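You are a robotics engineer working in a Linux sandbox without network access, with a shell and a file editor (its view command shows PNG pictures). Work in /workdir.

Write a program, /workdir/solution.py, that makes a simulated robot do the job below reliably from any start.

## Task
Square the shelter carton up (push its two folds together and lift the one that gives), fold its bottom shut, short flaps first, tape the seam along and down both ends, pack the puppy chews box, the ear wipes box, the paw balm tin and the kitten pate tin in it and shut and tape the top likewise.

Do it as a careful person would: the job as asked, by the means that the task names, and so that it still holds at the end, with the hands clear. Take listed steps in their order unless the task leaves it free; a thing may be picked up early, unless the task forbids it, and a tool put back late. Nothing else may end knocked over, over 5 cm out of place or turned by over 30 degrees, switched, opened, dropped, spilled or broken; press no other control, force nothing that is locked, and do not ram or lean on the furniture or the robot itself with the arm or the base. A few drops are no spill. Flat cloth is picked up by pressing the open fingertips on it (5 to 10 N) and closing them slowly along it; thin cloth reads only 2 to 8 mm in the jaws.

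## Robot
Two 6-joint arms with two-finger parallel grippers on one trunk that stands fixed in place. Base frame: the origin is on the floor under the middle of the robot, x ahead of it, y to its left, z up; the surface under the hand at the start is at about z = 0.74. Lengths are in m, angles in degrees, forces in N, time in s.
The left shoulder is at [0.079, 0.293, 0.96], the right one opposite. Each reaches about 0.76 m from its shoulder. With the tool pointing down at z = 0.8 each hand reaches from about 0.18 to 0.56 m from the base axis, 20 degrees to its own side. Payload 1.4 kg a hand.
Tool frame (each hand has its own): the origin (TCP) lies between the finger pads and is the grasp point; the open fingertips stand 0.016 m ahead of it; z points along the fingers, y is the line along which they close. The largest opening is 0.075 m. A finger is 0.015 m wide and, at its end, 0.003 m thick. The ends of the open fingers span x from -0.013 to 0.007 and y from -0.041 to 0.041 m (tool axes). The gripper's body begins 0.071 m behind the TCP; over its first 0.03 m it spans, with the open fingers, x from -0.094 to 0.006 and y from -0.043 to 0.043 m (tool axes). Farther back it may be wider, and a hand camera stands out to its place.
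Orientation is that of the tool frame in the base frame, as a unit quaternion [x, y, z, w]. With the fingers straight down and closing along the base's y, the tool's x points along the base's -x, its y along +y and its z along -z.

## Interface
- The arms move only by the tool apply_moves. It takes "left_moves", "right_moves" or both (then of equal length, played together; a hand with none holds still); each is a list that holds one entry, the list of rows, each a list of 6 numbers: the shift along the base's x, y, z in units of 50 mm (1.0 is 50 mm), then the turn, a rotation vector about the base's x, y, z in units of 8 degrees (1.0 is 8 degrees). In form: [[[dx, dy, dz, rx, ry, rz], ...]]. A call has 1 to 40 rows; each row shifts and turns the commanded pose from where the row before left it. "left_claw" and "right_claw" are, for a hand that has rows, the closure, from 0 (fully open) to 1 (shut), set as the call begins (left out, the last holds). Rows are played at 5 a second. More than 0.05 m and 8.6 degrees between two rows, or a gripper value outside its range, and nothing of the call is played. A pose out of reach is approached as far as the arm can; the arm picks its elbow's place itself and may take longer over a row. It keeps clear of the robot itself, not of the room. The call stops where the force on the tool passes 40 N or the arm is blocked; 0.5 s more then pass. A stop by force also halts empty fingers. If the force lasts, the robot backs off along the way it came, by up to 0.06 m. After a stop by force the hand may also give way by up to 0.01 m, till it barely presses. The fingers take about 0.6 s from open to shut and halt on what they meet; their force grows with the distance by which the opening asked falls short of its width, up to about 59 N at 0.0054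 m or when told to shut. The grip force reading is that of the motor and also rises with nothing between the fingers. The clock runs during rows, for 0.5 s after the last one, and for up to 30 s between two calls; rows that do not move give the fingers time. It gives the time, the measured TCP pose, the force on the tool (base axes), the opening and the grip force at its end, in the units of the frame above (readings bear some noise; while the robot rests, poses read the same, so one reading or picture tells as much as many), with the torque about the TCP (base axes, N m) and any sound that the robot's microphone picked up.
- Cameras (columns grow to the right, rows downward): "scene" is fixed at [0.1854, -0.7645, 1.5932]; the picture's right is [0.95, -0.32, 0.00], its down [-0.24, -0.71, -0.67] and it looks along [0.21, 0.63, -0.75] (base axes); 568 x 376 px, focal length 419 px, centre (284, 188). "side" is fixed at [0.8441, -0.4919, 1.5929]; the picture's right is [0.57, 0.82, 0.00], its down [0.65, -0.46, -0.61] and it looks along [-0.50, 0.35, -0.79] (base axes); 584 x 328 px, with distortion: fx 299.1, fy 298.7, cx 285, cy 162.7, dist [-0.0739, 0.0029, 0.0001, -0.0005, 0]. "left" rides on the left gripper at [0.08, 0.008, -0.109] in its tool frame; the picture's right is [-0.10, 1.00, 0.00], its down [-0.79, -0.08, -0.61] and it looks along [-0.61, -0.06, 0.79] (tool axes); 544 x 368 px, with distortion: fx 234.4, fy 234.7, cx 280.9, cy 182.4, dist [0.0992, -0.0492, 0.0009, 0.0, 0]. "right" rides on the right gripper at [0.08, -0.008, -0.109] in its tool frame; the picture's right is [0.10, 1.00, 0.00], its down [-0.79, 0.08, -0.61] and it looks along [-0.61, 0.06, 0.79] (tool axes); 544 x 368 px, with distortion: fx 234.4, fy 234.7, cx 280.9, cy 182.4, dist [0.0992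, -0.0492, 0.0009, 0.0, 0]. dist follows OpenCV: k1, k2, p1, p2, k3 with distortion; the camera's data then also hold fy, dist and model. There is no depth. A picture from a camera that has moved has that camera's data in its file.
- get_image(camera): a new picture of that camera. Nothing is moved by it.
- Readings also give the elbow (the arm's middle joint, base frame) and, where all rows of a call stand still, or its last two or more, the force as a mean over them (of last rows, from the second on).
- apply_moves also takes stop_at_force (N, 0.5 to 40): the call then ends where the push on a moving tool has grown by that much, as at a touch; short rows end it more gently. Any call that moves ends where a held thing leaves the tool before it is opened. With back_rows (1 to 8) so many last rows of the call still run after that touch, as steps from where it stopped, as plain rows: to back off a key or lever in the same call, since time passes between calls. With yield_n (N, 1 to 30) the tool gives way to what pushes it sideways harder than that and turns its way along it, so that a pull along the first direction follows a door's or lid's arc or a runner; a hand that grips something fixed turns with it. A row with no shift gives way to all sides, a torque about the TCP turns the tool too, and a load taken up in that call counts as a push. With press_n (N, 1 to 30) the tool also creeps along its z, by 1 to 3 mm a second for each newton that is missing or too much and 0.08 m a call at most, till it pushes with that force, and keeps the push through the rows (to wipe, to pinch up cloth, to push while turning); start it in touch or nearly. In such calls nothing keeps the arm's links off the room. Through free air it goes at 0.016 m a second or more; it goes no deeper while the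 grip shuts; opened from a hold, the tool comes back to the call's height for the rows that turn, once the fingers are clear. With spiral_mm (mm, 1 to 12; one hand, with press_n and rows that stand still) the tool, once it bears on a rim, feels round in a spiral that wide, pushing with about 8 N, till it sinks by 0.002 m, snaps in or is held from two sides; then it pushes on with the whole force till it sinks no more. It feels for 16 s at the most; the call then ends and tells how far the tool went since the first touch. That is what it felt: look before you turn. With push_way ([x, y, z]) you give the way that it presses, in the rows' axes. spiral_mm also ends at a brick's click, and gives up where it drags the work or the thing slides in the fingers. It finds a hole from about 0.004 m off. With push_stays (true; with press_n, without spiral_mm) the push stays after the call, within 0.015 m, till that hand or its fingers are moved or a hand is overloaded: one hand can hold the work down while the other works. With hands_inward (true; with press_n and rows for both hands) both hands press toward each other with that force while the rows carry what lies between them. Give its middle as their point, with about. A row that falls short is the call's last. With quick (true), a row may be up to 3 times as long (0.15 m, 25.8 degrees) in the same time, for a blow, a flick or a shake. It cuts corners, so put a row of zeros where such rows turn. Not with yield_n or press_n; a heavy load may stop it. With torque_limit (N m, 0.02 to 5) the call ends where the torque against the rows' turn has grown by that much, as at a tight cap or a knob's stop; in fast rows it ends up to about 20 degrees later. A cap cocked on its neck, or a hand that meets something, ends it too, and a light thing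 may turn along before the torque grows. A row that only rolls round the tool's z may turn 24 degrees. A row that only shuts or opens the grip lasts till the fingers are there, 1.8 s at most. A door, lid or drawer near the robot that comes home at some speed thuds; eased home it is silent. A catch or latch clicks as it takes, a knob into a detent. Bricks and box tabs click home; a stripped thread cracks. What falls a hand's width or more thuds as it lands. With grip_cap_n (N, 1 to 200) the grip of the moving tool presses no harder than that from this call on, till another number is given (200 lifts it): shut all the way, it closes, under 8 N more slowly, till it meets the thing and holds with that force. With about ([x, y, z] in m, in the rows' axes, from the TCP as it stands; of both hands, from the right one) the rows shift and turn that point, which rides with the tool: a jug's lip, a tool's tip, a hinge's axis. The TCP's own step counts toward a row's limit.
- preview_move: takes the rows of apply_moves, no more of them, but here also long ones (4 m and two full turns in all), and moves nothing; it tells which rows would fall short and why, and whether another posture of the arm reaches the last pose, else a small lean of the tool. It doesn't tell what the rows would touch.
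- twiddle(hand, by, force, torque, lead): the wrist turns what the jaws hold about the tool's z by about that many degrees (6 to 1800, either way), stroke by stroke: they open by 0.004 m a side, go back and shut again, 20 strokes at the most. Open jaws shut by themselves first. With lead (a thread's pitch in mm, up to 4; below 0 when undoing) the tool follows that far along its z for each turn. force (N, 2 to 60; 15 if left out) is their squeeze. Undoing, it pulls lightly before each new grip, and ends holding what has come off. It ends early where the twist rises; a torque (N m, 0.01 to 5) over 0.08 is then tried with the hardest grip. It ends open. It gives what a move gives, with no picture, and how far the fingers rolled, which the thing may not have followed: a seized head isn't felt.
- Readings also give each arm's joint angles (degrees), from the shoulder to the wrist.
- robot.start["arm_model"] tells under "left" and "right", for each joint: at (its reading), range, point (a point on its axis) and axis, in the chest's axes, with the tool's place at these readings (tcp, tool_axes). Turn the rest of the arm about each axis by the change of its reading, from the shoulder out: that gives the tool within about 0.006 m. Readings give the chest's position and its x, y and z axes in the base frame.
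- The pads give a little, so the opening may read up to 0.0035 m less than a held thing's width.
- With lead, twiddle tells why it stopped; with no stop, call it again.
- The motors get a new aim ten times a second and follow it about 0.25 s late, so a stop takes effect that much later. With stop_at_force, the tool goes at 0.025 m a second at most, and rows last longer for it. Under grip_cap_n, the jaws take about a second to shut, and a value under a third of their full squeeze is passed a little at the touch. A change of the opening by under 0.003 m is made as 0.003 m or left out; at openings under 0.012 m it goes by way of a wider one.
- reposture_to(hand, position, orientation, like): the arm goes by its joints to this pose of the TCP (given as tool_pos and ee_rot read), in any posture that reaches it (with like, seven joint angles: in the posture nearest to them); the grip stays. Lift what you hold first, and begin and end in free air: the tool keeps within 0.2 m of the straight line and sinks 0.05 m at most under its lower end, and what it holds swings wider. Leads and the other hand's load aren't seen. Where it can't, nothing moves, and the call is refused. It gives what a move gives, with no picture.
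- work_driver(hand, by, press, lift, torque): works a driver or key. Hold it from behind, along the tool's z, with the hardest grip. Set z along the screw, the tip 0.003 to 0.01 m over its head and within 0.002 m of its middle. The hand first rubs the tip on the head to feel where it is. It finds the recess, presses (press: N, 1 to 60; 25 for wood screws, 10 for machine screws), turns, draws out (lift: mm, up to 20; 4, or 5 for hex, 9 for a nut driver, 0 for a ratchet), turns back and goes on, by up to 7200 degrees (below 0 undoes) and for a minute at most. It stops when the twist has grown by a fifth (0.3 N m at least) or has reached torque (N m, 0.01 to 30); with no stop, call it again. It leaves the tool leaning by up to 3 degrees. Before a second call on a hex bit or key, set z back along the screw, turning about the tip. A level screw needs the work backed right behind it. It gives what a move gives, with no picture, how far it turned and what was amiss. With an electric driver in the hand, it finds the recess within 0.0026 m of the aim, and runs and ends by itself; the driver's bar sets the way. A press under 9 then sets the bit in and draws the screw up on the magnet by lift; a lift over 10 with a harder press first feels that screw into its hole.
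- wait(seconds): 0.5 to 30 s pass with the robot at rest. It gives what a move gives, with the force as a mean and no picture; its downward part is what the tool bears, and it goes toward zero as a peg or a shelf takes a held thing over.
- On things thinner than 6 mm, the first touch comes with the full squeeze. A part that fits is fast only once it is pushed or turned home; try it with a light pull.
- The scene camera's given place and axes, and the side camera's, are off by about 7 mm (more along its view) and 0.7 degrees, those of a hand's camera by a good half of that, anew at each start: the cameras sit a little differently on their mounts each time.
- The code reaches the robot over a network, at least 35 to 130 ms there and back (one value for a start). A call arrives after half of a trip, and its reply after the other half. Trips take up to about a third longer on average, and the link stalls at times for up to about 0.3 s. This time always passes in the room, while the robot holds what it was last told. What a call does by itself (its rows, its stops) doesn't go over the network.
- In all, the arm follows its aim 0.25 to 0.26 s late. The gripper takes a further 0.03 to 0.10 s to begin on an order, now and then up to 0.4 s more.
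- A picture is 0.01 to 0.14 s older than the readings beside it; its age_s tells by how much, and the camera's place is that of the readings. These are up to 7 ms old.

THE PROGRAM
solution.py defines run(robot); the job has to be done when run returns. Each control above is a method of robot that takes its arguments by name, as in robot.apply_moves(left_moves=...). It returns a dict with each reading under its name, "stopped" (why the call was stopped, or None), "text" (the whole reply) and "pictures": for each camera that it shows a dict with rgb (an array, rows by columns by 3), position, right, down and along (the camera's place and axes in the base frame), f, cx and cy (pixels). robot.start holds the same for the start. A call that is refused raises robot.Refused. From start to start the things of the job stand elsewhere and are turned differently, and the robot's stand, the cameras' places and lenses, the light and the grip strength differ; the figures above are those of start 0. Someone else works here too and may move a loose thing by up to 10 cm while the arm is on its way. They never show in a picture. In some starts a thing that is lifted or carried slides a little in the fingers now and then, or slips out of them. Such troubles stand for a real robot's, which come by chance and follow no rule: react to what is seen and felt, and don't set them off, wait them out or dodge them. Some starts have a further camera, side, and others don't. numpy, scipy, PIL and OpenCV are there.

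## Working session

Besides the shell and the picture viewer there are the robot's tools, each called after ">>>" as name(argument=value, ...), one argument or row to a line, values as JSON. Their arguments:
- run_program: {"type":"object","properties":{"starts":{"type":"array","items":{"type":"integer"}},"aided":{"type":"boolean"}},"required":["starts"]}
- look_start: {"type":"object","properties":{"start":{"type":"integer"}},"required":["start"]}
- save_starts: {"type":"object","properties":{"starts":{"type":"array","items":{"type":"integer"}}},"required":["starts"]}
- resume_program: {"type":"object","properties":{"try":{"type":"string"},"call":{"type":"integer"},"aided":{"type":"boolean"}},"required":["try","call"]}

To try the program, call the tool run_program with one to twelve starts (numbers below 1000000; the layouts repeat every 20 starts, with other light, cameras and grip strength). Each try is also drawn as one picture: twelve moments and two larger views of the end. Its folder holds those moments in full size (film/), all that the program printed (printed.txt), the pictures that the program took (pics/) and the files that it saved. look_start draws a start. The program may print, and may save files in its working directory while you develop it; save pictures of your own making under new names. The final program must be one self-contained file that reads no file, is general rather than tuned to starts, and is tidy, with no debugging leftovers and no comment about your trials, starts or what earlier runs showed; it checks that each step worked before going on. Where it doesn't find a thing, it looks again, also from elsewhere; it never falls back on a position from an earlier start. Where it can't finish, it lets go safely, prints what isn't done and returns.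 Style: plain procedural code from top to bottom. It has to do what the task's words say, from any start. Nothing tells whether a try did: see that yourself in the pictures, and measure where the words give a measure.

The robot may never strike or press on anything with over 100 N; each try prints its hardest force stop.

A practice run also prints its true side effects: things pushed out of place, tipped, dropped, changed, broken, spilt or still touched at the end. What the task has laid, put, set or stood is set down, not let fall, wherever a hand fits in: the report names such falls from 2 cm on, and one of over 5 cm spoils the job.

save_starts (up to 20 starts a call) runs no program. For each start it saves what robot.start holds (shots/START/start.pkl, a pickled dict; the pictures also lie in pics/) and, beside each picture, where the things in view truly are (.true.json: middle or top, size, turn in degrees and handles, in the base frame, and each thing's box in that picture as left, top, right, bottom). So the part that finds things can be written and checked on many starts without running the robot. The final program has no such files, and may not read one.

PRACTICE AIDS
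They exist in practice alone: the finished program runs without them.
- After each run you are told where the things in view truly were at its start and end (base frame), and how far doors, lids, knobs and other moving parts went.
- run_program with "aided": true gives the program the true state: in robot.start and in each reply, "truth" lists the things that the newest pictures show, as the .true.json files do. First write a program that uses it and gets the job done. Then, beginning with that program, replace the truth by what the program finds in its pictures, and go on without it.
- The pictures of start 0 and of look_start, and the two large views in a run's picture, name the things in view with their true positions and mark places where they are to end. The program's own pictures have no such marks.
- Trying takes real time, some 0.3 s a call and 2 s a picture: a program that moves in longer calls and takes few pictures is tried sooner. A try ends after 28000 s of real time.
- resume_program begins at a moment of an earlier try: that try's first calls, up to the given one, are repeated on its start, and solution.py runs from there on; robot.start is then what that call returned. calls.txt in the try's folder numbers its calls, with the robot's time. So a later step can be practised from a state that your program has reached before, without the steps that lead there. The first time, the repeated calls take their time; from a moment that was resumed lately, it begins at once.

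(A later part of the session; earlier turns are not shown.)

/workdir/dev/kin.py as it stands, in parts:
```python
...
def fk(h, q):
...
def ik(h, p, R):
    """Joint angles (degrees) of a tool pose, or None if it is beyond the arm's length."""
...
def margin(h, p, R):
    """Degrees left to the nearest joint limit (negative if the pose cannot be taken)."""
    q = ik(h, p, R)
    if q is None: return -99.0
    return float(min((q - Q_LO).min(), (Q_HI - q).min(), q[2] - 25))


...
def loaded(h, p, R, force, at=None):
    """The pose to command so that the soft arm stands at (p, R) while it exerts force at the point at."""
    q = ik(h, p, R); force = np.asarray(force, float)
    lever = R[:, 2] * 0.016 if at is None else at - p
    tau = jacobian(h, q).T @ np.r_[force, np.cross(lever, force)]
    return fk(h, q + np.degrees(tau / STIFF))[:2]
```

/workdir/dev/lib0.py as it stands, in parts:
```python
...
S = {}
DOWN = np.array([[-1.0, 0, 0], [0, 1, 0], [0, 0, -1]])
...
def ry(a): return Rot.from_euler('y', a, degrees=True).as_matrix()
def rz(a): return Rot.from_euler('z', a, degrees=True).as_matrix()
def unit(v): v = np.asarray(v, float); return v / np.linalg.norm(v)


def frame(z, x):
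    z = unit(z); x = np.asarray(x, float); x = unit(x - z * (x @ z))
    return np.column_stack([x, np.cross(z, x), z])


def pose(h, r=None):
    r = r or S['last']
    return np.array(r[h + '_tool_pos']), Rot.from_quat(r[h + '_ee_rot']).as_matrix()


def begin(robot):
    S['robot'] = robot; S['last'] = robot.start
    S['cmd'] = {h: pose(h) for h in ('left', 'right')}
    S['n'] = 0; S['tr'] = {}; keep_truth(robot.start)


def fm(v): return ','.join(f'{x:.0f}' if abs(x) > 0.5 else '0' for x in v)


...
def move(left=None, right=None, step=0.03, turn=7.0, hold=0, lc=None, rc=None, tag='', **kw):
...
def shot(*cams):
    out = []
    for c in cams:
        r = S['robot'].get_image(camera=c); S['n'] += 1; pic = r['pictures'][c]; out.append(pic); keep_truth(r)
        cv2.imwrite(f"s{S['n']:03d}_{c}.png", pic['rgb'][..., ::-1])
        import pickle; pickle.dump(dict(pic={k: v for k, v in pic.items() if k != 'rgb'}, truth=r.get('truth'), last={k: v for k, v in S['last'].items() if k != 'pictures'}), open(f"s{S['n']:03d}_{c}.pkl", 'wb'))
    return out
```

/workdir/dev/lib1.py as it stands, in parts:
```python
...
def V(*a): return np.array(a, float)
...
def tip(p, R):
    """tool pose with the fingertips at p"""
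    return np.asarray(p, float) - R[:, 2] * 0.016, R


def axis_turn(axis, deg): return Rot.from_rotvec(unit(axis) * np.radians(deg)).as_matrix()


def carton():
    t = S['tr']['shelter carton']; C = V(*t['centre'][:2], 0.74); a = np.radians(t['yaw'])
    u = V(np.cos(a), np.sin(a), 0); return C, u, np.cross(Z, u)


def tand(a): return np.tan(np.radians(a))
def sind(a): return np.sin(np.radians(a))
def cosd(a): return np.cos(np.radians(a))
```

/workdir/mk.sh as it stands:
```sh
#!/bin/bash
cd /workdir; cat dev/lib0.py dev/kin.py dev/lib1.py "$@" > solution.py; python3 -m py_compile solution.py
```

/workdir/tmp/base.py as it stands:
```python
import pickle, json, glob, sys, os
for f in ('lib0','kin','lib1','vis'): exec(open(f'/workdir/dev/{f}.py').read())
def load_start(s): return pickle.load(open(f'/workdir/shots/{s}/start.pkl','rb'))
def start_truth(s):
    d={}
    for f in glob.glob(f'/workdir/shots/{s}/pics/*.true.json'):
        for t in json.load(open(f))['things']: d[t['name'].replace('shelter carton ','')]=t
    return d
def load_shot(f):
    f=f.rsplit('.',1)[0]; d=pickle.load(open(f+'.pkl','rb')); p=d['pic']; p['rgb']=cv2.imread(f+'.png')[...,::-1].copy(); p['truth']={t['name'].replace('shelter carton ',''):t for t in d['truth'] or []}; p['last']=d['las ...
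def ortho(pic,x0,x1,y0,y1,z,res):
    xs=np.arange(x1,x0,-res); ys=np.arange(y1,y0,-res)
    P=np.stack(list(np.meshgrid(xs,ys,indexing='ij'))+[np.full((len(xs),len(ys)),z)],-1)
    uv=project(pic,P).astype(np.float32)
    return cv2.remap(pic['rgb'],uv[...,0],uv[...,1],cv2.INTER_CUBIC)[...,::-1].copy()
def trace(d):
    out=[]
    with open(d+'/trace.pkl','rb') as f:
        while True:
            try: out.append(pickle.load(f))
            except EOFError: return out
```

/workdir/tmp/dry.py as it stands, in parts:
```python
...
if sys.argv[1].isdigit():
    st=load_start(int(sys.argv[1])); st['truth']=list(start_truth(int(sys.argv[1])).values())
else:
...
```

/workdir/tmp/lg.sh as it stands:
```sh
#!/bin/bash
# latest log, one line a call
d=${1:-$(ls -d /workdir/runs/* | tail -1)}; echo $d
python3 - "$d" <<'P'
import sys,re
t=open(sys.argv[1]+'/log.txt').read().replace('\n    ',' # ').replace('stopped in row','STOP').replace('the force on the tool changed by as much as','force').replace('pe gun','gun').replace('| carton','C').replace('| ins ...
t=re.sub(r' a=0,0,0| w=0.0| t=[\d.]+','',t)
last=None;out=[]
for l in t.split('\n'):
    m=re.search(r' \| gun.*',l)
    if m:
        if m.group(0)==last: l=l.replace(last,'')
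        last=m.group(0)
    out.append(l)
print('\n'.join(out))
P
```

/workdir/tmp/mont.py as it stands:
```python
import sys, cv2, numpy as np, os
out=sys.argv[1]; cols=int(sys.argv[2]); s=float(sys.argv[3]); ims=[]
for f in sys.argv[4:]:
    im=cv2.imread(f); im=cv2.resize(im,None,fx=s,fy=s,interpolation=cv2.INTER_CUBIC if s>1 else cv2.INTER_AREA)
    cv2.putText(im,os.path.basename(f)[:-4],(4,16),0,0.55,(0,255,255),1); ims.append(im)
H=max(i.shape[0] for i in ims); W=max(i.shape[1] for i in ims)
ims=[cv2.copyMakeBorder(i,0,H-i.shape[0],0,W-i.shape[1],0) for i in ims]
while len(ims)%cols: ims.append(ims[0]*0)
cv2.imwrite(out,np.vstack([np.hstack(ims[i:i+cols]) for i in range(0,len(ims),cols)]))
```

```bash
cd /workdir && tmp/lg.sh && python3 tmp/mont.py tmp/a.png 4 0.75 $(ls -d runs/* | tail -1)/s*.png
```

```text
/workdir/runs/013_start13
[2] above  | l 393,-6,815 e=-1,0,2 F=0,-1,1 m=68 | r 420,-411,817 e=-1,-1,1 F=2,0,-1 m=46 # bw=178.0 lw=2.0 rw=2.0 C 405,-136,742 y-86 0 | gun 456,-536,769 y9 0
[3] down  | l 398,-16,765 e=4,-10,12 a=-3,-1,0 F=0,0,6 m=66 | r 421,-409,759 e=0,0,1 F=0,0,0 m=56 # bw=178.0 lw=2.0 rw=2.0 C 405,-136,742 y-86 0
[4] in 3 0  | l 397,-25,763 e=2,-6,7 a=-2,0,0 F=-1,0,3 m=67 | r 417,-391,758 e=0,-1,0 a=-1,0,0 F=-1,0,0 m=56 # bw=178.0 lw=2.0 rw=2.0 C 405,-129,742 y-86 0
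[5] in 8 0.0  | l 398,-30,765 e=0,0,1 F=0,1,-1 m=66 | r 413,-376,760 e=1,-2,0 a=-1,0,0 F=2,-1,-1 m=54 # bw=178.0 lw=2.0 rw=2.0 C 406,-112,742 y-87 0
[7] in 12 0.012  | l 401,-40,771 e=0,0,0 F=0,0,0 m=65 | r 408,-363,774 e=0,-1,-1 F=1,-2,-1 m=50 # bw=178.0 lw=2.0 rw=2.0 C 407,-105,742 y-88 0
[8] in 18 0.012  | l 403,-53,782 e=-1,0,0 F=0,0,1 m=62 | r 401,-346,780 e=0,-1,0 F=0,-1,1 m=48 # bw=178.0 lw=2.0 rw=2.0 C 407,-105,742 y-88 0
[9] in 24 0.012  | l 405,-65,794 e=0,0,0 F=0,1,-1 m=60 | r 394,-328,786 e=0,0,-1 F=1,0,-1 m=46 # bw=178.0 lw=2.0 rw=2.0 C 407,-105,742 y-88 0
[10] in 30 0.012  | l 406,-76,806 e=0,-1,0 F=0,1,1 m=57 | r 388,-310,794 e=0,1,-1 F=-1,1,0 m=43 # bw=178.0 lw=2.0 rw=2.0 C 407,-105,742 y-88 0
[13] off  | l 393,-8,813 e=-1,-2,0 F=-1,0,-1 m=68 | r 421,-407,813 e=-1,2,-3 F=-1,0,-1 m=47 # bw=178.0 lw=2.0 rw=2.0 C 407,-104,742 y-88 0
[15] above  | l 400,25,813 e=0,-1,-1 F=1,0,0 m=65 | r 414,-384,813 e=0,0,-1 F=0,0,2 m=35 # bw=178.0 lw=2.0 rw=2.0 C 407,-104,742 y-88 0
[16] down  | l 403,24,756 e=3,-3,2 a=0,-1,0 F=1,0,1 m=65 | r 415,-384,759 e=0,0,0 F=0,0,0 m=44 # bw=178.0 lw=2.0 rw=2.0 C 407,-105,742 y-88 0
[17] in 3 0  | l 400,15,755 e=0,2,-1 a=1,0,0 F=0,3,1 m=66 | r 412,-370,760 e=1,-4,-2 a=-1,-1,0 F=0,-2,0 m=45 # bw=178.0 lw=2.0 rw=2.0 C 406,-103,742 y-88 0
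[18] in 8 0.0  | l 400,14,756 e=-3,11,-7 a=4,1,0 F=2,7,3 m=65 | r 413,-368,761 e=6,-15,-8 a=-5,-2,1 F=1,-6,-1 m=45 # bw=178.0 lw=2.0 rw=2.0 C 407,-102,742 y-87 0
[20] in 12 0.012  | l 400,13,756 e=-5,19,-14 a=6,1,1 F=0,12,6 m=65 | r 413,-367,771 e=8,-24,-16 a=-8,-3,2 F=0,-9,-1 m=43 # bw=178.0 lw=2.0 rw=2.0 C 406,-102,745 y-88 1
[21] in 18 0.012  | l 400,12,756 e=-7,30,-23 a=9,2,2 F=-1,14,3 m=65 | r 412,-364,774 e=12,-36,-23 a=-12,-5,4 F=-1,-15,0 m=42 # bw=178.0 lw=2.0 rw=2.0 C 406,-102,746 y-88 2
[22] in 24 0.012  | l 400,11,757 e=-7,40,-32 a=12,2,3 F=-2,21,0 m=64 | r 411,-363,774 e=15,-48,-33 a=-16,-7,5 F=-1,-19,0 m=42 # bw=178.0 lw=2.0 rw=2.0 C 406,-102,746 y-88 2
[23] in 30 0.012  | l 400,10,758 e=-8,50,-42 a=16,3,4 F=-2,25,0 m=64 | r 408,-360,775 e=15,-58,-43 a=-20,-8,7 F=0,-27,2 m=42 # bw=172.8 lw=7.2 rw=7.2 C 406,-101,742 y-88 0
```

View /workdir/tmp/a.png

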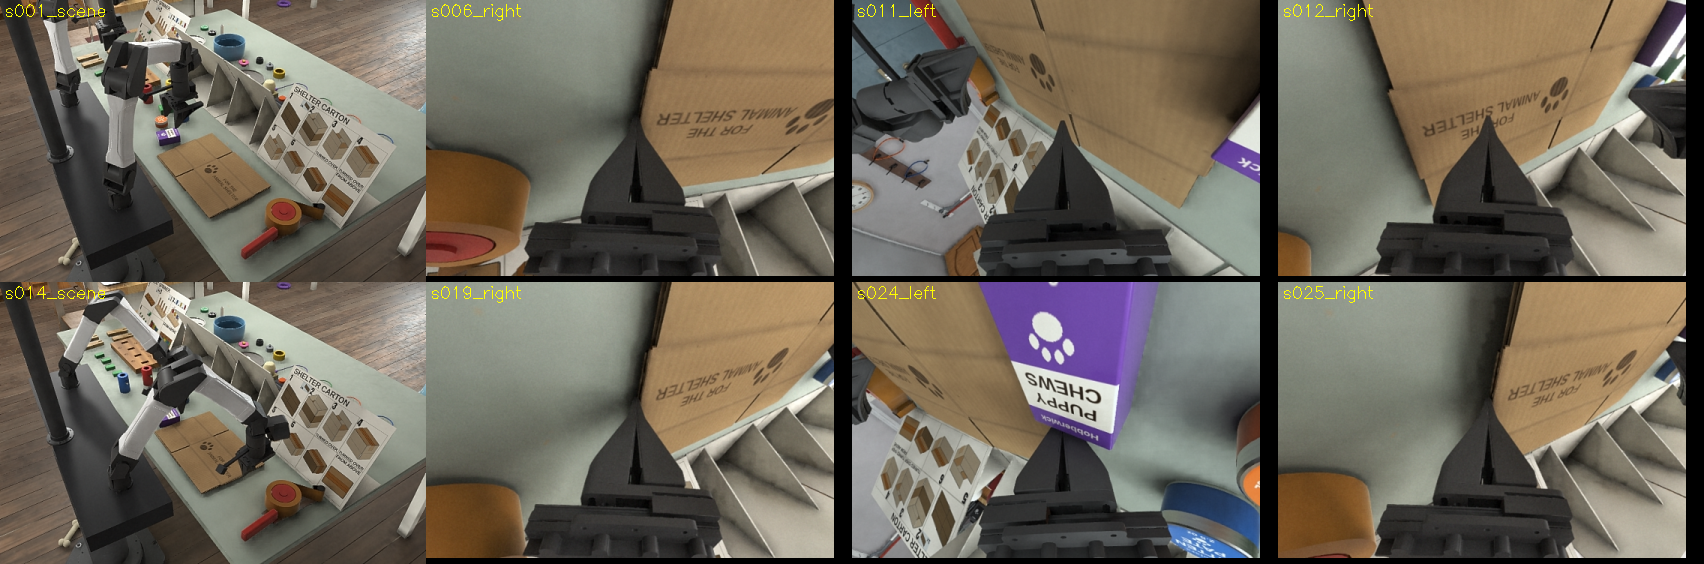

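```bash
cd /workdir
cat >> dev/lib1.py <<'P'


def settle(goals, tries=3, tol=0.0006, **kw):
    """servo the hands' read poses onto goals {h: (p, R)}"""
    for i in range(tries):
        cmd = {}
        for h, (p, R) in goals.items():
            pn, Rn = pose(h); e = p - pn
            if np.linalg.norm(e) > tol: cmd[h] = [(S['cmd'][h][0] + np.clip(e, -0.004, 0.004), R)]
        if not cmd: break
        move(**cmd, tag='servo', **kw)


def tipz(h):
    p, R = pose(h); return (p + R[:, 2] * 0.016)[2] - 0.74


def note(*a):
    with open('note.txt', 'a') as f: print(*a, file=f)
P
cat > dev/e6.py <<'P'

def run(robot):
    begin(robot)
    T = lambda side, fwd, x: frame(-Z + u * tand(side) + v * tand(fwd), x)
    for tl, tr, zr in [(32, 30, 0.005), (32, 30, 0.0035), (32, 30, 0.0065), (32, 30, 0.008), (24, 30, 0.005), (40, 30, 0.005)]:
        shot('scene')
        C, u, v = carton(); C = C + 0.025 * v
        L = C - 0.11 * u; H = C + 0.11 * u; F = C + 0.26 * u
        Rl = T(tl, 3, -v); Rr = T(-tr, 10, -v)
        move(left=[tip(L - 0.008 * u + 0.04 * Z, Rl)], right=[tip(F + 0.012 * u + 0.04 * Z, Rr)], lc=1, rc=1, tag='above')
        move(left=[tip(L - 0.008 * u - 0.003 * Z, Rl)], right=[tip(F + 0.012 * u - 0.003 * Z, Rr)], step=0.015, tag='down')
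        z0l, z0 = tipz('left'), tipz('right')
        g = tip(F + 0.008 * u + (z0 + zr) * Z, Rr)
        pl = tip(L - 0.003 * u + z0l * Z, Rl)
        move(right=[g], left=[loaded('left', *pl, -3 * Z)], tag='raise'); settle({'right': g})
        za = tipz('right')
        res = None
        for f, z in [(3, 0), (8, 0.0), (12, 0.015), (16, 0.015), (20, 0.015), (23, 0.015), (26, 0.015), (29, 0.015), (32, 0.015), (35, 0.015)]:
            pr = tip(F + 0.002 * u + (z0 + zr + z) * Z, Rr)
            move(left=[loaded('left', *pl, f * u - (2 + 0.1 * f) * Z)], right=[loaded('right', *pr, -f * u)], step=0.006, tag=f'in {f} {z}')
            if f == 3: zb = tipz('right')
            if S['tr']['left wall']['now'] > 2.5 or S['last']['stopped']: res = f; break
        note(tl, tr, zr, 'z0', fm([z0l * 1e4, z0 * 1e4, (za - z0) * 1e4, (zb - z0) * 1e4, (tipz('left') - z0l) * 1e4]), 'f', res, fm(S['last']['left_contact_force']), fm(S['last']['right_contact_force']), S['tr']['left wall']['now'], S['last']['stopped'])
        pr = tip(F + 0.002 * u + (z0 + zr) * Z, Rr)
        move(left=[loaded('left', *pl, 4 * u - 3 * Z)], right=[loaded('right', *tip(F + 0.002 * u + (z0 + zr + 0.015) * Z, Rr), -4 * u), loaded('right', *pr, -4 * u)], step=0.01, tag='ease')
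        move(left=[tip(L - 0.008 * u + 0.002 * Z, Rl), tip(L - 0.008 * u + 0.04 * Z, Rl)], right=[tip(F + 0.012 * u + 0.006 * Z, Rr), tip(F + 0.012 * u + 0.04 * Z, Rr)], step=0.01, tag='off')
        note('   after', S['tr']['left wall']['now'])
P
./mk.sh dev/e6.py && python3 tmp/dry.py 13; python3 - <<'P'
exec(open('/workdir/tmp/base.py').read())
for s in range(20):
    t=start_truth(s); c=t.get('shelter carton')
    if not c: print(s,'no carton truth',list(t)); continue
    C=np.array(c['centre']); a=np.radians(c['yaw']); u=V(np.cos(a),np.sin(a),0); v=np.cross(Z,u); L=C-0.11*u; F=C+.26*u
    o=f"{s:2d} C {fm(C[:2]*1000)} y{c['yaw']:.0f} "
    for n in ('puppy chews box','ear wipes box','paw balm tin','kitten pate tin'):
        if n in t: d=np.array(t[n]['centre'])-L; o+=f" {n[:4]} {fm([d@u*1000,d@v*1000])}"
    if 'red tape gun' in t: g=t['red tape gun']; d=np.array(g['centre'])-F; o+=f" gun {fm([d@u*1000,d@v*1000])} y{g['yaw']:.0f} at {fm(np.array(g['centre'][:2])*1000)}"
    print(o)
P
```

```text
dry ok; min margin 16.0
 0 C 374,-130 y-113  pupp -222,-52 ear  -195,-205 paw  -69,-134 kitt -90,-28
 1 C 350,-124 y-125  pupp -61,193 ear  -121,79 paw  -139,-30 kitt 144,213 gun 182,47 y-19 at 135,-513
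 2 C 373,-189 y-109  pupp -101,-65 ear  -193,-185 paw  -83,-194 kitt -150,42
 3 C 400,-167 y-94  pupp -195,-17 ear  -53,112 paw  -243,96 kitt -183,-112
 4 C 431,-218 y-103  pupp -67,-116 ear  -303,-34 paw  -183,-92 kitt -129,-1
 5 C 391,-176 y-95  pupp -92,-80 ear  -212,31 paw  -83,155 kitt -179,116
 6 C 301,-112 y-93  pupp -49,-72 ear  -229,81 paw  -233,-116 kitt -130,20
 7 C 516,-138 y-97  pupp -97,-63 ear  -186,-67 paw  -192,50 kitt -75,46
 8 C 333,-142 y-89  pupp -92,-130 ear  -207,32 paw  -83,-19 kitt -76,77
9 no carton truth ['puppy chews box', 'inside', 'ear wipes box', 'paw balm tin', 'kitten pate tin', 'back bottom flap', 'front bottom flap', 'left bottom flap', 'right bottom flap', 'back wall', 'left wall', 'right wall', 'treat tube', 'back top flap', 'front top flap', 'left top flap']
10 C 384,-157 y-81  pupp -105,39 ear  -143,181 paw  -230,67 kitt -16,192
11 C 423,-143 y-91  pupp -72,-39 ear  -180,127 paw  -204,-7 kitt -73,91
12 C 483,-150 y-98  pupp -48,-107 ear  -149,20 paw  -260,29 kitt -61,123
13 C 405,-136 y-86  pupp -60,-40 ear  -242,54 paw  -164,-17 kitt -151,77
14 C 397,-105 y-80  pupp -74,82 ear  -145,228 paw  -164,-33 kitt -228,100
15 C 409,-147 y-88  pupp -210,-111 ear  -196,118 paw  -77,97 kitt -58,-11
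16 C 421,-128 y-71  pupp -141,25 ear  -224,110 paw  -238,206 kitt -65,197
17 C 472,-51 y-85  pupp -66,-13 ear  -241,39 paw  -47,150 kitt -190,-99
18 no carton truth ['puppy chews box', 'inside', 'ear wipes box', 'paw balm tin', 'kitten pate tin', 'keeper cap', 'back bottom flap', 'front bottom flap', 'left bottom flap', 'back wall', 'right bottom flap', 'treat tube', 'left wall', 'right wall', 'spinner base']
19 C 331,-218 y-82  pupp -132,-10 ear  -277,133 paw  -193,103 kitt -83,163
```

>>> run_program(
  starts=[13],
  aided=true,
)

```text
start 13: the program ran to its end; ended at 89 s after 71 calls; force stops 0; side effects: none; picture: runs/014_start13/film.png
truly, at the start (base frame, m): shelter carton middle [0.405, -0.136, 0.742], turned -86.0 degrees; puppy chews box middle [0.353, 0.031, 0.757], turned -100.0 degrees; shelter carton inside top [0.361, -0.139, 0.818], turned -86.0 degrees; ear wipes box middle [0.434, 0.219, 0.753], turned -98.0 degrees; paw balm tin middle [0.369, 0.136, 0.755], turned 14.0 degrees; kitten pate tin middle [0.464, 0.13, 0.757], turned -68.0 degrees; shelter carton left bottom flap middle [0.318, -0.107, 0.748], turned to 0.0 degrees (shut 90.0, open 0.0); shelter carton front bottom flap middle [0.317, -0.142, 0.742], turned to 0.0 degrees (shut 90.0, open 0.0); shelter carton left wall middle [0.403, -0.101, 0.748], turned to 2.0 degrees (shut 90.0, open 0.0); keeper cap middle [0.291, 0.468, 0.749], turned -93.0 degrees; treat tube middle [0.278, 0.326, 0.781], turned -83.0 degrees; shelter carton back bottom flap middle [0.327, -0.292, 0.751], turned to 0.0 degrees (shut 90.0, open 0.0); shelter carton left top flap middle [0.487, -0.095, 0.748], turned to 0.0 degrees (shut 90.0, open 0.0); shelter carton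 front top flap middle [0.494, -0.13, 0.742], turned to 0.0 degrees (shut 90.0, open 0.0); treat tube middle [0.388, 0.329, 0.781], turned -80.0 degrees; shelter carton back wall middle [0.415, -0.286, 0.751], turned to 178.0 degrees (shut 90.0, open 0.0)
truly, at the end (base frame, m): shelter carton middle [0.429, -0.141, 0.742], turned -91.0 degrees; puppy chews box middle [0.353, 0.031, 0.757], turned -100.0 degrees; shelter carton inside top [0.384, -0.139, 0.818], turned -91.0 degrees; ear wipes box middle [0.434, 0.219, 0.753], turned -98.0 degrees; paw balm tin middle [0.369, 0.136, 0.755], turned 14.0 degrees; kitten pate tin middle [0.464, 0.13, 0.757], turned -68.0 degrees; shelter carton left wall middle [0.429, -0.105, 0.748], turned to 2.0 degrees (shut 90.0, open 0.0); shelter carton right wall middle [0.424, -0.326, 0.744], turned to 2.0 degrees (shut 90.0, open 0.0); red tape gun middle [0.456, -0.536, 0.769], turned 9.0 degrees; shelter carton left top flap middle [0.514, -0.107, 0.748], turned to 0.0 degrees (shut 90.0, open 0.0); shelter carton back wall middle [0.425, -0.29, 0.751], turned to 178.0 degrees (shut 90.0, open 0.0); shelter carton left bottom flap middle [0.345, -0.103, 0.748], turned to 0.0 degrees (shut 90.0, open 0.0); shelter carton front top flap middle [0.517, -0.143, 0.742], turned to 0.1 degrees (shut 90.0, open 0.0); shelter carton back top flap middle [0.514, -0.293, 0.751], turned to 0.1 degrees (shut 90.0, open 0.0); shelter carton right bottom flap middle [0.339, -0.323, 0.744], turned to 0.0 degrees (shut 90.0, open 0.0); shelter carton front bottom flap middle [0.34, -0.138, 0.742], turned to 0.0 degrees (shut 90.0, open 0.0)
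truly, parts that move: shelter carton left bottom flap turns from 90 (shut) to 0 (open) degrees: 0 at the start, 0 to 0 on the way, 0 at the end; shelter carton front bottom flap turns from 90 (shut) to 0 (open) degrees: 0 at the start, 0 to 0 on the way, 0 at the end; shelter carton left wall turns from 90 (shut) to 0 (open) degrees: 2 at the start, 2 to 9.1 on the way, 2 at the end; shelter carton back bottom flap turns from 90 (shut) to 0 (open) degrees: 0 at the start, 0 to 0 on the way, 0 at the end; shelter carton left top flap turns from 90 (shut) to 0 (open) degrees: 0 at the start, 0 to 0 on the way, 0 at the end; shelter carton front top flap turns from 90 (shut) to 0 (open) degrees: 0 at the start, 0 to 0.1 on the way, 0.1 at the end; shelter carton back wall turns from 90 (shut) to 0 (open) degrees: 178 at the start, 170.9 to 178 on the way, 178 at the end; shelter carton right wall turns from 90 (shut) to 0 (open) degrees: 2 at the start, 2 to 8.7 on the way, 2 at the end
```

```bash
cd /workdir && cat $(ls -d runs/* | tail -1)/note.txt
```

```text
32 30 0.005 z0 7,22,49,67,29 f 16 -1,12,0 1,-14,0 8.7 None
   after 2.0
32 30 0.0035 z0 13,24,39,57,26 f 20 -2,16,0 0,-16,0 8.3 None
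   after 2.0
32 30 0.0065 z0 13,22,70,79,20 f 16 1,14,3 -1,-13,1 9.1 None
   after 2.0
32 30 0.008 z0 11,20,81,100,22 f 16 -2,13,1 -1,-12,0 8.4 None
   after 2.0
24 30 0.005 z0 11,18,52,65,26 f 16 -1,12,1 0,-12,0 2.9 None
   after 2.0
40 30 0.005 z0 15,26,51,71,20 f 12 0,9,1 1,-10,-1 4.0 None
   after 2.0
```

```bash
cd /workdir
cat > dev/e7.py <<'P'

def run(robot):
    begin(robot)
    T = lambda side, fwd, x: frame(-Z + u * tand(side) + v * tand(fwd), x)
    tl, tr, zr = 38, 30, 0.0065
    C, u, v = carton(); C = C + 0.02 * v
    L = C - 0.11 * u; H = C + 0.11 * u; F = C + 0.26 * u
    Rl = T(tl, 3, -v); Rr = T(-tr, 10, -v)
    move(left=[tip(L - 0.008 * u + 0.04 * Z, Rl)], right=[tip(F + 0.012 * u + 0.04 * Z, Rr)], lc=1, rc=1, tag='above')
    move(left=[tip(L - 0.008 * u - 0.003 * Z, Rl)], right=[tip(F + 0.012 * u - 0.003 * Z, Rr)], step=0.015, tag='down')
    z0l, z0 = tipz('left'), tipz('right')
    g = tip(F + 0.008 * u + (z0 + zr) * Z, Rr)
    pl = tip(L - 0.003 * u + z0l * Z, Rl)
    move(right=[g], left=[loaded('left', *pl, -3 * Z)], tag='raise'); settle({'right': g})
    for f, z in [(3, 0), (8, 0.0), (14, 0.015), (20, 0.025)]:
        pr = tip(F + 0.002 * u + (z0 + zr + z) * Z, Rr)
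        move(left=[loaded('left', *pl, f * u - (2 + 0.1 * f) * Z)], right=[loaded('right', *pr, -f * u)], step=0.006, tag=f'in {f} {z}')
    shot('scene')
    for th, f in [(20, 15), (30, 12), (45, 9), (60, 7), (75, 6), (90, 6)]:
        Fp = H + 0.15 * (cosd(th) * u + sind(th) * Z) + 0.0035 * Z; d = unit(L - Fp)
        pr = tip(Fp + 0.002 * u, Rr)
        move(left=[loaded('left', *pl, f * u - (2 + 0.1 * f) * Z)], right=[loaded('right', *pr, f * d)], step=0.008, tag=f'arc {th}')
        if th in (45, 90): shot('scene', 'right')
    move(right=[tip(Fp + 0.06 * u + 0.02 * Z, Rr)], left=[loaded('left', *pl, -2 * Z)], step=0.01, tag='off')
    shot('scene')
    move(right=[(None, None)], hold=20, tag='wait')
    shot('scene', 'left', 'right')
P
./mk.sh dev/e7.py && python3 tmp/dry.py 13
cat > tmp/v.sh <<'P'
#!/bin/bash
# log + montage of the latest run: v.sh cols scale [glob]
cd /workdir; d=$(ls -d runs/* | tail -1); tmp/lg.sh; [ -f $d/note.txt ] && cat $d/note.txt; [ -s $d/printed.txt ] && tail -20 $d/printed.txt
python3 tmp/mont.py tmp/a.png ${1:-4} ${2:-0.75} $d/${3:-s}*.png
P
chmod +x tmp/v.sh
```

```text
dry ok; min margin 19.0
```

>>> run_program(
  starts=[13],
  aided=true,
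)

```text
start 13: the program ran to its end; ended at 33 s after 27 calls; force stops 0; side effects: none; picture: runs/015_start13/film.png
truly, at the start (base frame, m): shelter carton middle [0.405, -0.136, 0.742], turned -86.0 degrees; puppy chews box middle [0.353, 0.031, 0.757], turned -100.0 degrees; shelter carton inside top [0.361, -0.139, 0.818], turned -86.0 degrees; ear wipes box middle [0.434, 0.219, 0.753], turned -98.0 degrees; paw balm tin middle [0.369, 0.136, 0.755], turned 14.0 degrees; kitten pate tin middle [0.464, 0.13, 0.757], turned -68.0 degrees; shelter carton left bottom flap middle [0.318, -0.107, 0.748], turned to 0.0 degrees (shut 90.0, open 0.0); shelter carton front bottom flap middle [0.317, -0.142, 0.742], turned to 0.0 degrees (shut 90.0, open 0.0); shelter carton left wall middle [0.403, -0.101, 0.748], turned to 2.0 degrees (shut 90.0, open 0.0); keeper cap middle [0.291, 0.468, 0.749], turned -93.0 degrees; treat tube middle [0.278, 0.326, 0.781], turned -83.0 degrees; shelter carton back bottom flap middle [0.327, -0.292, 0.751], turned to 0.0 degrees (shut 90.0, open 0.0); shelter carton left top flap middle [0.487, -0.095, 0.748], turned to 0.0 degrees (shut 90.0, open 0.0); shelter carton front top flap middle [0.494, -0.13, 0.742], turned to 0.0 degrees (shut 90.0, open 0.0); treat tube middle [0.388, 0.329, 0.781], turned -80.0 degrees; shelter carton back wall middle [0.415, -0.286, 0.751], turned to 178.0 degrees (shut 90.0, open 0.0)
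truly, at the end (base frame, m): shelter carton middle [0.409, -0.137, 0.742], turned -85.0 degrees; puppy chews box middle [0.353, 0.031, 0.757], turned -100.0 degrees; shelter carton inside top [0.365, -0.141, 0.818], turned -85.0 degrees; ear wipes box middle [0.434, 0.219, 0.753], turned -98.0 degrees; paw balm tin middle [0.369, 0.136, 0.755], turned 14.0 degrees; kitten pate tin middle [0.464, 0.13, 0.757], turned -68.0 degrees; shelter carton left wall middle [0.405, -0.088, 0.787], turned to 33.9 degrees (shut 90.0, open 0.0); shelter carton left top flap middle [0.49, -0.081, 0.787], turned to 0.0 degrees (shut 90.0, open 0.0); shelter carton back wall middle [0.419, -0.261, 0.829], turned to 146.1 degrees (shut 90.0, open 0.0); shelter carton left bottom flap middle [0.32, -0.095, 0.787], turned to 0.0 degrees (shut 90.0, open 0.0); shelter carton back top flap middle [0.508, -0.253, 0.829], turned to 0.0 degrees (shut 90.0, open 0.0); shelter carton right wall middle [0.423, -0.31, 0.784], turned to 33.9 degrees (shut 90.0, open 0.0); shelter carton front top flap middle [0.498, -0.13, 0.742], turned to 0.1 degrees (shut 90.0, open 0.0); shelter carton back bottom flap middle [0.331, -0.268, 0.829], turned to 0.0 degrees (shut 90.0, open 0.0); shelter carton right top flap middle [0.508, -0.303, 0.784], turned to -0.0 degrees (shut 90.0, open 0.0); shelter carton front bottom flap middle [0.321, -0.144, 0.742], turned to 0.6 degrees (shut 90.0, open 0.0)
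truly, parts that move: shelter carton left bottom flap turns from 90 (shut) to 0 (open) degrees: 0 at the start, 0 to 0 on the way, 0 at the end; shelter carton front bottom flap turns from 90 (shut) to 0 (open) degrees: 0 at the start, 0 to 0.6 on the way, 0.6 at the end; shelter carton left wall turns from 90 (shut) to 0 (open) degrees: 2 at the start, 2 to 92.2 on the way, 33.9 at the end; shelter carton back bottom flap turns from 90 (shut) to 0 (open) degrees: 0 at the start, 0 to 0 on the way, 0 at the end; shelter carton left top flap turns from 90 (shut) to 0 (open) degrees: 0 at the start, 0 to 0 on the way, 0 at the end; shelter carton front top flap turns from 90 (shut) to 0 (open) degrees: 0 at the start, 0 to 0.1 on the way, 0.1 at the end; shelter carton back wall turns from 90 (shut) to 0 (open) degrees: 178 at the start, 87.8 to 178 on the way, 146.1 at the end; shelter carton right wall turns from 90 (shut) to 0 (open) degrees: 2 at the start, 2 to 92.2 on the way, 33.9 at the end
```

```bash
cd /workdir && tmp/v.sh 3 0.9
```

```text
/workdir/runs/015_start13
[1] above  | l 413,-6,792 e=-2,1,0 F=-2,1,1 m=58 | r 441,-415,794 e=-1,-1,0 a=-1,0,0 F=-1,1,0 m=28 # bw=178.0 lw=2.0 rw=2.0 C 405,-136,742 y-86 0 | gun 456,-536,769 y9 0
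[2] down  | l 413,-7,753 e=-2,0,4 a=-1,0,0 F=0,3,5 m=57 | r 442,-414,756 e=0,-1,5 F=-1,-1,7 m=34 # bw=178.0 lw=2.0 rw=2.0 C 405,-136,742 y-86 0
[3] raise  | l 413,-8,753 e=-1,0,5 a=-1,1,0 F=0,6,9 m=58 | r 440,-409,762 e=-2,1,-1 F=1,-1,-1 m=34 # bw=178.0 lw=2.0 rw=2.0 C 405,-136,742 y-86 0
[4] servo  | r 443,-411,763 e=-1,0,0 F=-2,0,0 m=33 # bw=178.0 lw=2.0 rw=2.0 C 405,-136,742 y-86 0
[5] servo  | r 443,-411,763 e=1,-1,1 F=0,0,1 m=33 # bw=178.0 lw=2.0 rw=2.0 C 405,-136,742 y-86 0
[6] servo  | r 441,-409,761 e=-1,0,0 F=2,-1,0 m=34 # bw=178.0 lw=2.0 rw=2.0 C 405,-136,742 y-86 0
[7] in 3 0  | l 415,-12,754 e=-2,2,0 a=0,1,0 F=-1,2,3 m=58 | r 439,-398,764 e=1,-3,-2 a=-1,0,0 F=1,-2,0 m=34 # bw=178.0 lw=2.0 rw=2.0 C 405,-133,742 y-86 0
[8] in 8 0.0  | l 415,-14,755 e=-5,10,-6 a=3,1,0 F=0,7,4 m=57 | r 439,-397,766 e=5,-15,-7 a=-4,-2,1 F=0,-4,0 m=33 # bw=178.0 lw=2.0 rw=2.0 C 405,-133,742 y-86 0
[9] in 14 0.015  | l 417,-16,755 e=-5,19,-14 a=5,2,1 F=-2,11,1 m=57 | r 437,-394,781 e=8,-28,-16 a=-8,-3,3 F=0,-11,1 m=30 # bw=171.9 lw=8.1 rw=8.1 C 406,-133,742 y-87 0
[10] in 20 0.025  | l 418,-17,756 e=-6,28,-22 a=8,2,2 F=0,16,1 m=57 | r 435,-391,793 e=10,-40,-24 a=-12,-5,4 F=1,-17,2 m=28 # bw=167.3 lw=12.7 rw=12.7 C 405,-133,742 y-87 0
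[12] arc 20  | l 417,-16,756 e=-5,21,-15 a=6,2,2 F=1,12,2 m=57 | r 437,-386,810 e=9,-29,-16 a=-8,-4,3 F=0,-11,2 m=27 # bw=160.2 lw=19.8 C 406,-133,742 y-87 0
[13] arc 30  | l 417,-15,755 e=-4,16,-11 a=4,1,1 F=0,12,5 m=58 | r 436,-376,835 e=5,-20,-10 a=-6,-2,2 F=0,-8,1 m=25 # bw=149.5 lw=30.5 C 407,-133,742 y-87 0
[14] arc 45  | l 417,-15,755 e=-3,11,-7 a=3,1,1 F=0,7,1 m=58 | r 435,-355,864 e=3,-14,-6 a=-4,-1,1 F=1,-6,2 m=24 # bw=135.1 lw=44.9 C 406,-134,742 y-87 0
[17] arc 60  | l 417,-14,755 e=-2,8,-5 a=2,1,1 F=-1,6,2 m=58 | r 434,-324,888 e=2,-7,-3 a=-2,-1,0 F=0,-4,3 m=24 # bw=119.2 lw=60.8 rw=60.8 C 406,-134,743 y-87 1
[18] arc 75  | l 417,-14,754 e=-1,6,-3 a=2,0,0 F=1,3,3 m=58 | r 432,-289,903 e=2,-6,-1 a=-1,0,0 F=0,-2,2 m=26 # bw=104.3 lw=75.7 rw=75.7 C 406,-134,743 y-87 1
[19] arc 90  | l 417,-14,754 e=-1,6,-3 a=2,0,0 F=0,4,2 m=58 | r 430,-248,909 e=2,-1,0 F=1,-2,2 m=31 # bw=87.8 lw=92.2 rw=92.2 C 406,-135,744 y-87 1
[22] off  | l 417,-13,753 e=3,-4,4 a=-2,0,0 F=0,0,3 m=58 | r 435,-313,927 e=0,0,0 F=-1,0,0 m=19 # bw=146.1 fbf=0.6 lw=33.9 rw=33.9 C 409,-137,742 y-85 0
[24] wait  | r 435,-313,927 e=0,0,0 F=0,0,-2 m=19 # bw=146.1 fbf=0.6 lw=33.9 rw=33.9 C 409,-137,742 y-85 0
```

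View /workdir/tmp/a.png

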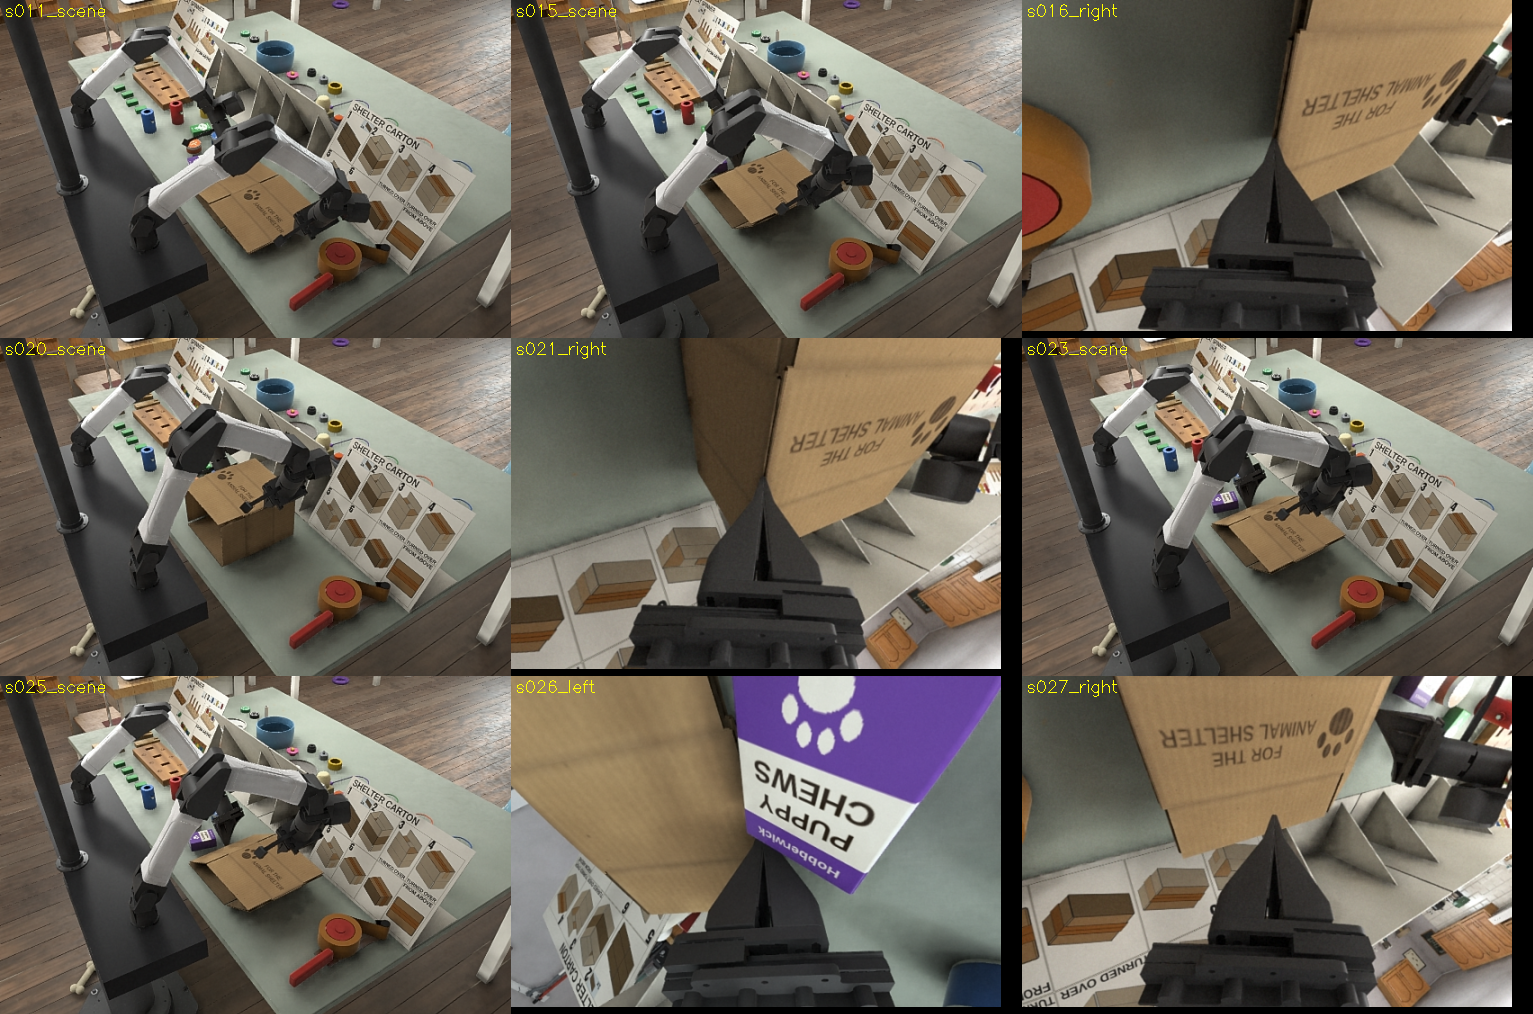

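```bash
cd /workdir
ls runs/002_start0 runs/003_start0 runs/004_start0 | head -80; cat dev/e2.py
```

```text
runs/002_start0:
calls.txt
film
film.png
pics
printed.txt
solution.py

runs/003_start0:
calls.txt
film
film.png
pics
printed.txt
solution.py

runs/004_start0:
calls.txt
film
film.png
log.txt
pics
printed.txt
s002_scene.pkl
s002_scene.png
s003_side.pkl
s003_side.png
s006_left.pkl
s006_left.png
s007_right.pkl
s007_right.png
s009_left.pkl
s009_left.png
s010_right.pkl
s010_right.png
s013_side.pkl
s013_side.png
s016_side.pkl
s016_side.png
s020_side.pkl
s020_side.png
s023_side.pkl
s023_side.png
solution.py

def run(robot):
    begin(robot)
    move(left=[([0.3,0.4,1.0],DOWN)], right=[([0.35,-0.4,1.0],DOWN)])
    for a in [([0.65,-0.42,0.85],-10,45,0.34),([0.50,-0.53,0.77],-30,10,0.22),([0.50,-0.53,0.77],-90,40,0.19),([0.38,-0.52,0.77],-90,45,0.2),([0.38,-0.52,0.77],-90,0,0.24),([0.40,-0.52,0.77],-10,0,0.24,10),([0.38,-0.52,0.77],45,30,0.2),([0.48,-0.53,0.77],60,30,0.20)]:
        p,R=view_pose(*a)
        p0,R0=S['cmd']['right']
        move(right=[(p0*[1,1,0]+[0,0,max(p0[2],0.89)],None),(p*[1,1,0]+[0,0,max(p[2],0.89)],R),(p,R)])
        shot('right')
```

```bash
cd /workdir && cat >> dev/lib1.py <<'P'


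def gun():
    t = S['tr']['red tape gun']; G = V(*t['centre']); a = np.radians(t['yaw'])
    g1 = V(np.cos(a), np.sin(a), 0); return G, g1, np.cross(Z, g1)


def aim(cam, target, up, off=18):
    """tool pose whose camera stands at cam and sees target 'off' degrees from the tool's z; tool x toward up"""
    R = frame(np.asarray(target) - cam, up) @ ry(off)
    return np.asarray(cam) - R @ [0.08, 0, -0.109], R
P
cat > dev/e8.py <<'P'

def run(robot):
    begin(robot)
    move(right=[(V(0.3, -0.3, 0.98), DOWN)], left=[(V(0.35, 0.25, 0.98), DOWN)], tag='clear')
    shot('scene')
    G, g1, g2 = gun()
    Rg = frame(-Z + g1 * tand(15), -g1); pg = G - 0.052 * g1 - 0.0173 * g2 + 0.001 * Z
    move(right=[(pg + 0.12 * Z, Rg)], rc=0.2, tag='above'); shot('right')
    move(right=[(pg, Rg)], tag='down'); shot('right')
    move(right=[(None, None)], hold=4, rc=1, tag='shut'); shot('right')
    move(right=[(pg + 0.05 * Z, Rg)], step=0.01, hold=3, tag='lift'); shot('scene')
    move(right=[(pg + 0.17 * Z, Rg)], step=0.02, hold=3, tag='lift'); shot('scene')
    Q = rz(75 - 9); p = V(0.38, -0.3, 0.9)
    move(right=[(p, Q @ Rg)], hold=3, tag='show'); shot('scene')
    tgt = p + Q @ (0.17 * g1 + 0.01 * g2)
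    for cam, up in [(tgt + V(-0.02, 0.04, 0.22), V(-0.3, 1, 0)), (tgt + V(-0.03, 0.2, 0.08), -Z), (tgt + V(-0.16, 0.13, 0.08), -Z), (tgt + V(0.07, 0.16, 0.14), V(-0.3, 1, 0))]:
        move(left=[aim(cam, tgt, up)], tag='look'); shot('left')
P
./mk.sh dev/e8.py && python3 - <<'P'
import re
s=open('/workdir/tmp/dry.py').read()
s=s.replace("st['truth']=list(start_truth(int(sys.argv[1])).values())","st['truth']=list(start_truth(int(sys.argv[1])).values())+([dict(name='red tape gun',centre=[0.456,-0.536,0.769],yaw=9.0)] if sys.argv[1]=='13' else [])")
open('/workdir/tmp/dry.py','w').write(s)
P
python3 tmp/dry.py 13 -v
```

```text
Traceback (most recent call last):
  File "/workdir/tmp/dry.py", line 29, in <module>
    g=runpy.run_path('/workdir/solution.py'); g['run'](Mock(st))
                                              ~~~~~~~~^^^^^^^^^^
  File "/workdir/solution.py", line 255, in run
    move(left=[aim(cam, tgt, up)], tag='look'); shot('left')
    ~~~~^^^^^^^^^^^^^^^^^^^^^^^^^^^^^^^^^^^^^^
  File "/workdir/solution.py", line 77, in move
    if margin(h, p, R) < 0.5: raise RuntimeError(f'{tag} {h} unreachable {p} {ik(h,p,R)}')
                              ^^^^^^^^^^^^^^^^^^^^^^^^^^^^^^^^^^^^^^^^^^^^^^^^^^^^^^^^^^^^
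RuntimeError: look left unreachable [0.3741 0.105  0.988 ] [31.8245 36.2542 55.2226 90.7034 91.4969  5.7452]
```

```bash
cd /workdir && cat >> dev/lib1.py <<'P'


def via_joints(h, p, R, start=None):
    """poses on the straight line in joint space to (p, R)"""
    q0, q1 = ik(h, *(start or S['cmd'][h])), ik(h, p, R)
    if q1 is None: raise RuntimeError(f'{h} unreachable {p}')
    n = max(1, int(np.ceil(np.abs(q1 - q0).max() / 12)))
    return [fk(h, q0 + (q1 - q0) * (i + 1) / n)[:2] for i in range(n)]


def best_aim(h, cam, target, zmin=0.8):
    d = unit(np.asarray(target) - cam); x0 = frame(d, V(1, 0.1, 0.2))[:, 0]
    c = [aim(cam, target, axis_turn(d, a) @ x0) for a in range(0, 360, 10)]
    return max(c, key=lambda e: margin(h, *e) - 1000 * max(0, zmin - e[0][2]))
P
python3 - <<'P'
s=open('/workdir/dev/e8.py').read()
s=s.replace("move(left=[aim(cam, tgt, up)], tag='look')","move(left=via_joints('left', *best_aim('left', cam, tgt)), tag='look')")
s=s.replace("V(-0.02, 0.04, 0.22)","V(-0.03, 0.07, 0.24)").replace("V(-0.03, 0.2, 0.08)","V(-0.03, 0.24, 0.06)").replace("V(-0.16, 0.13, 0.08)","V(-0.12, 0.2, 0.1)").replace("V(0.07, 0.16, 0.14)","V(0.06, 0.2, 0.14)")
s=s.replace("p = V(0.38, -0.3, 0.9)","p = V(0.36, -0.24, 0.86)")
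open('/workdir/dev/e8.py','w').write(s)
P
./mk.sh dev/e8.py; python3 tmp/dry.py 13 -v
```

```text
dry ok; min margin 11.0
[1] t=2.1 clear  | l 350,250,980 e=0,0,0 a=0,0,0 F=0,0,-1 w=74.9 m=11 | r 300,-300,980 e=0,0,0 a=0,0,0 F=0,0,1 w=74.9 m=13
[3] t=4.6 above  | r 407,-561,890 e=0,0,0 a=0,0,0 F=0,0,1 w=74.9 m=32
[5] t=5.9 down  | r 407,-561,770 e=0,0,0 a=0,0,0 F=0,0,1 w=74.9 m=54
[7] t=7.4 shut  | r 407,-561,770 e=0,0,0 a=0,0,0 F=0,0,1 w=74.9 m=54
[9] t=9.5 lift  | r 407,-561,820 e=0,0,0 a=0,0,0 F=0,0,1 w=74.9 m=45
[11] t=11.8 lift  | r 407,-561,940 e=0,0,0 a=0,0,0 F=0,0,1 w=74.9 m=21
[13] t=15.3 show  | r 360,-240,860 e=0,0,0 a=0,0,0 F=0,0,1 w=74.9 m=45
[15] t=20.6 look  | l 344,-62,980 e=0,0,0 a=0,0,0 F=0,0,-1 w=74.9 m=27
[17] t=23.9 look  | l 373,32,929 e=0,0,0 a=0,0,0 F=0,0,-1 w=74.9 m=47
[19] t=26.4 look  | l 360,24,944 e=0,0,0 a=0,0,0 F=0,0,-1 w=74.9 m=55
[21] t=30.1 look  | l 405,7,962 e=0,0,0 a=0,0,0 F=0,0,-1 w=74.9 m=34
```

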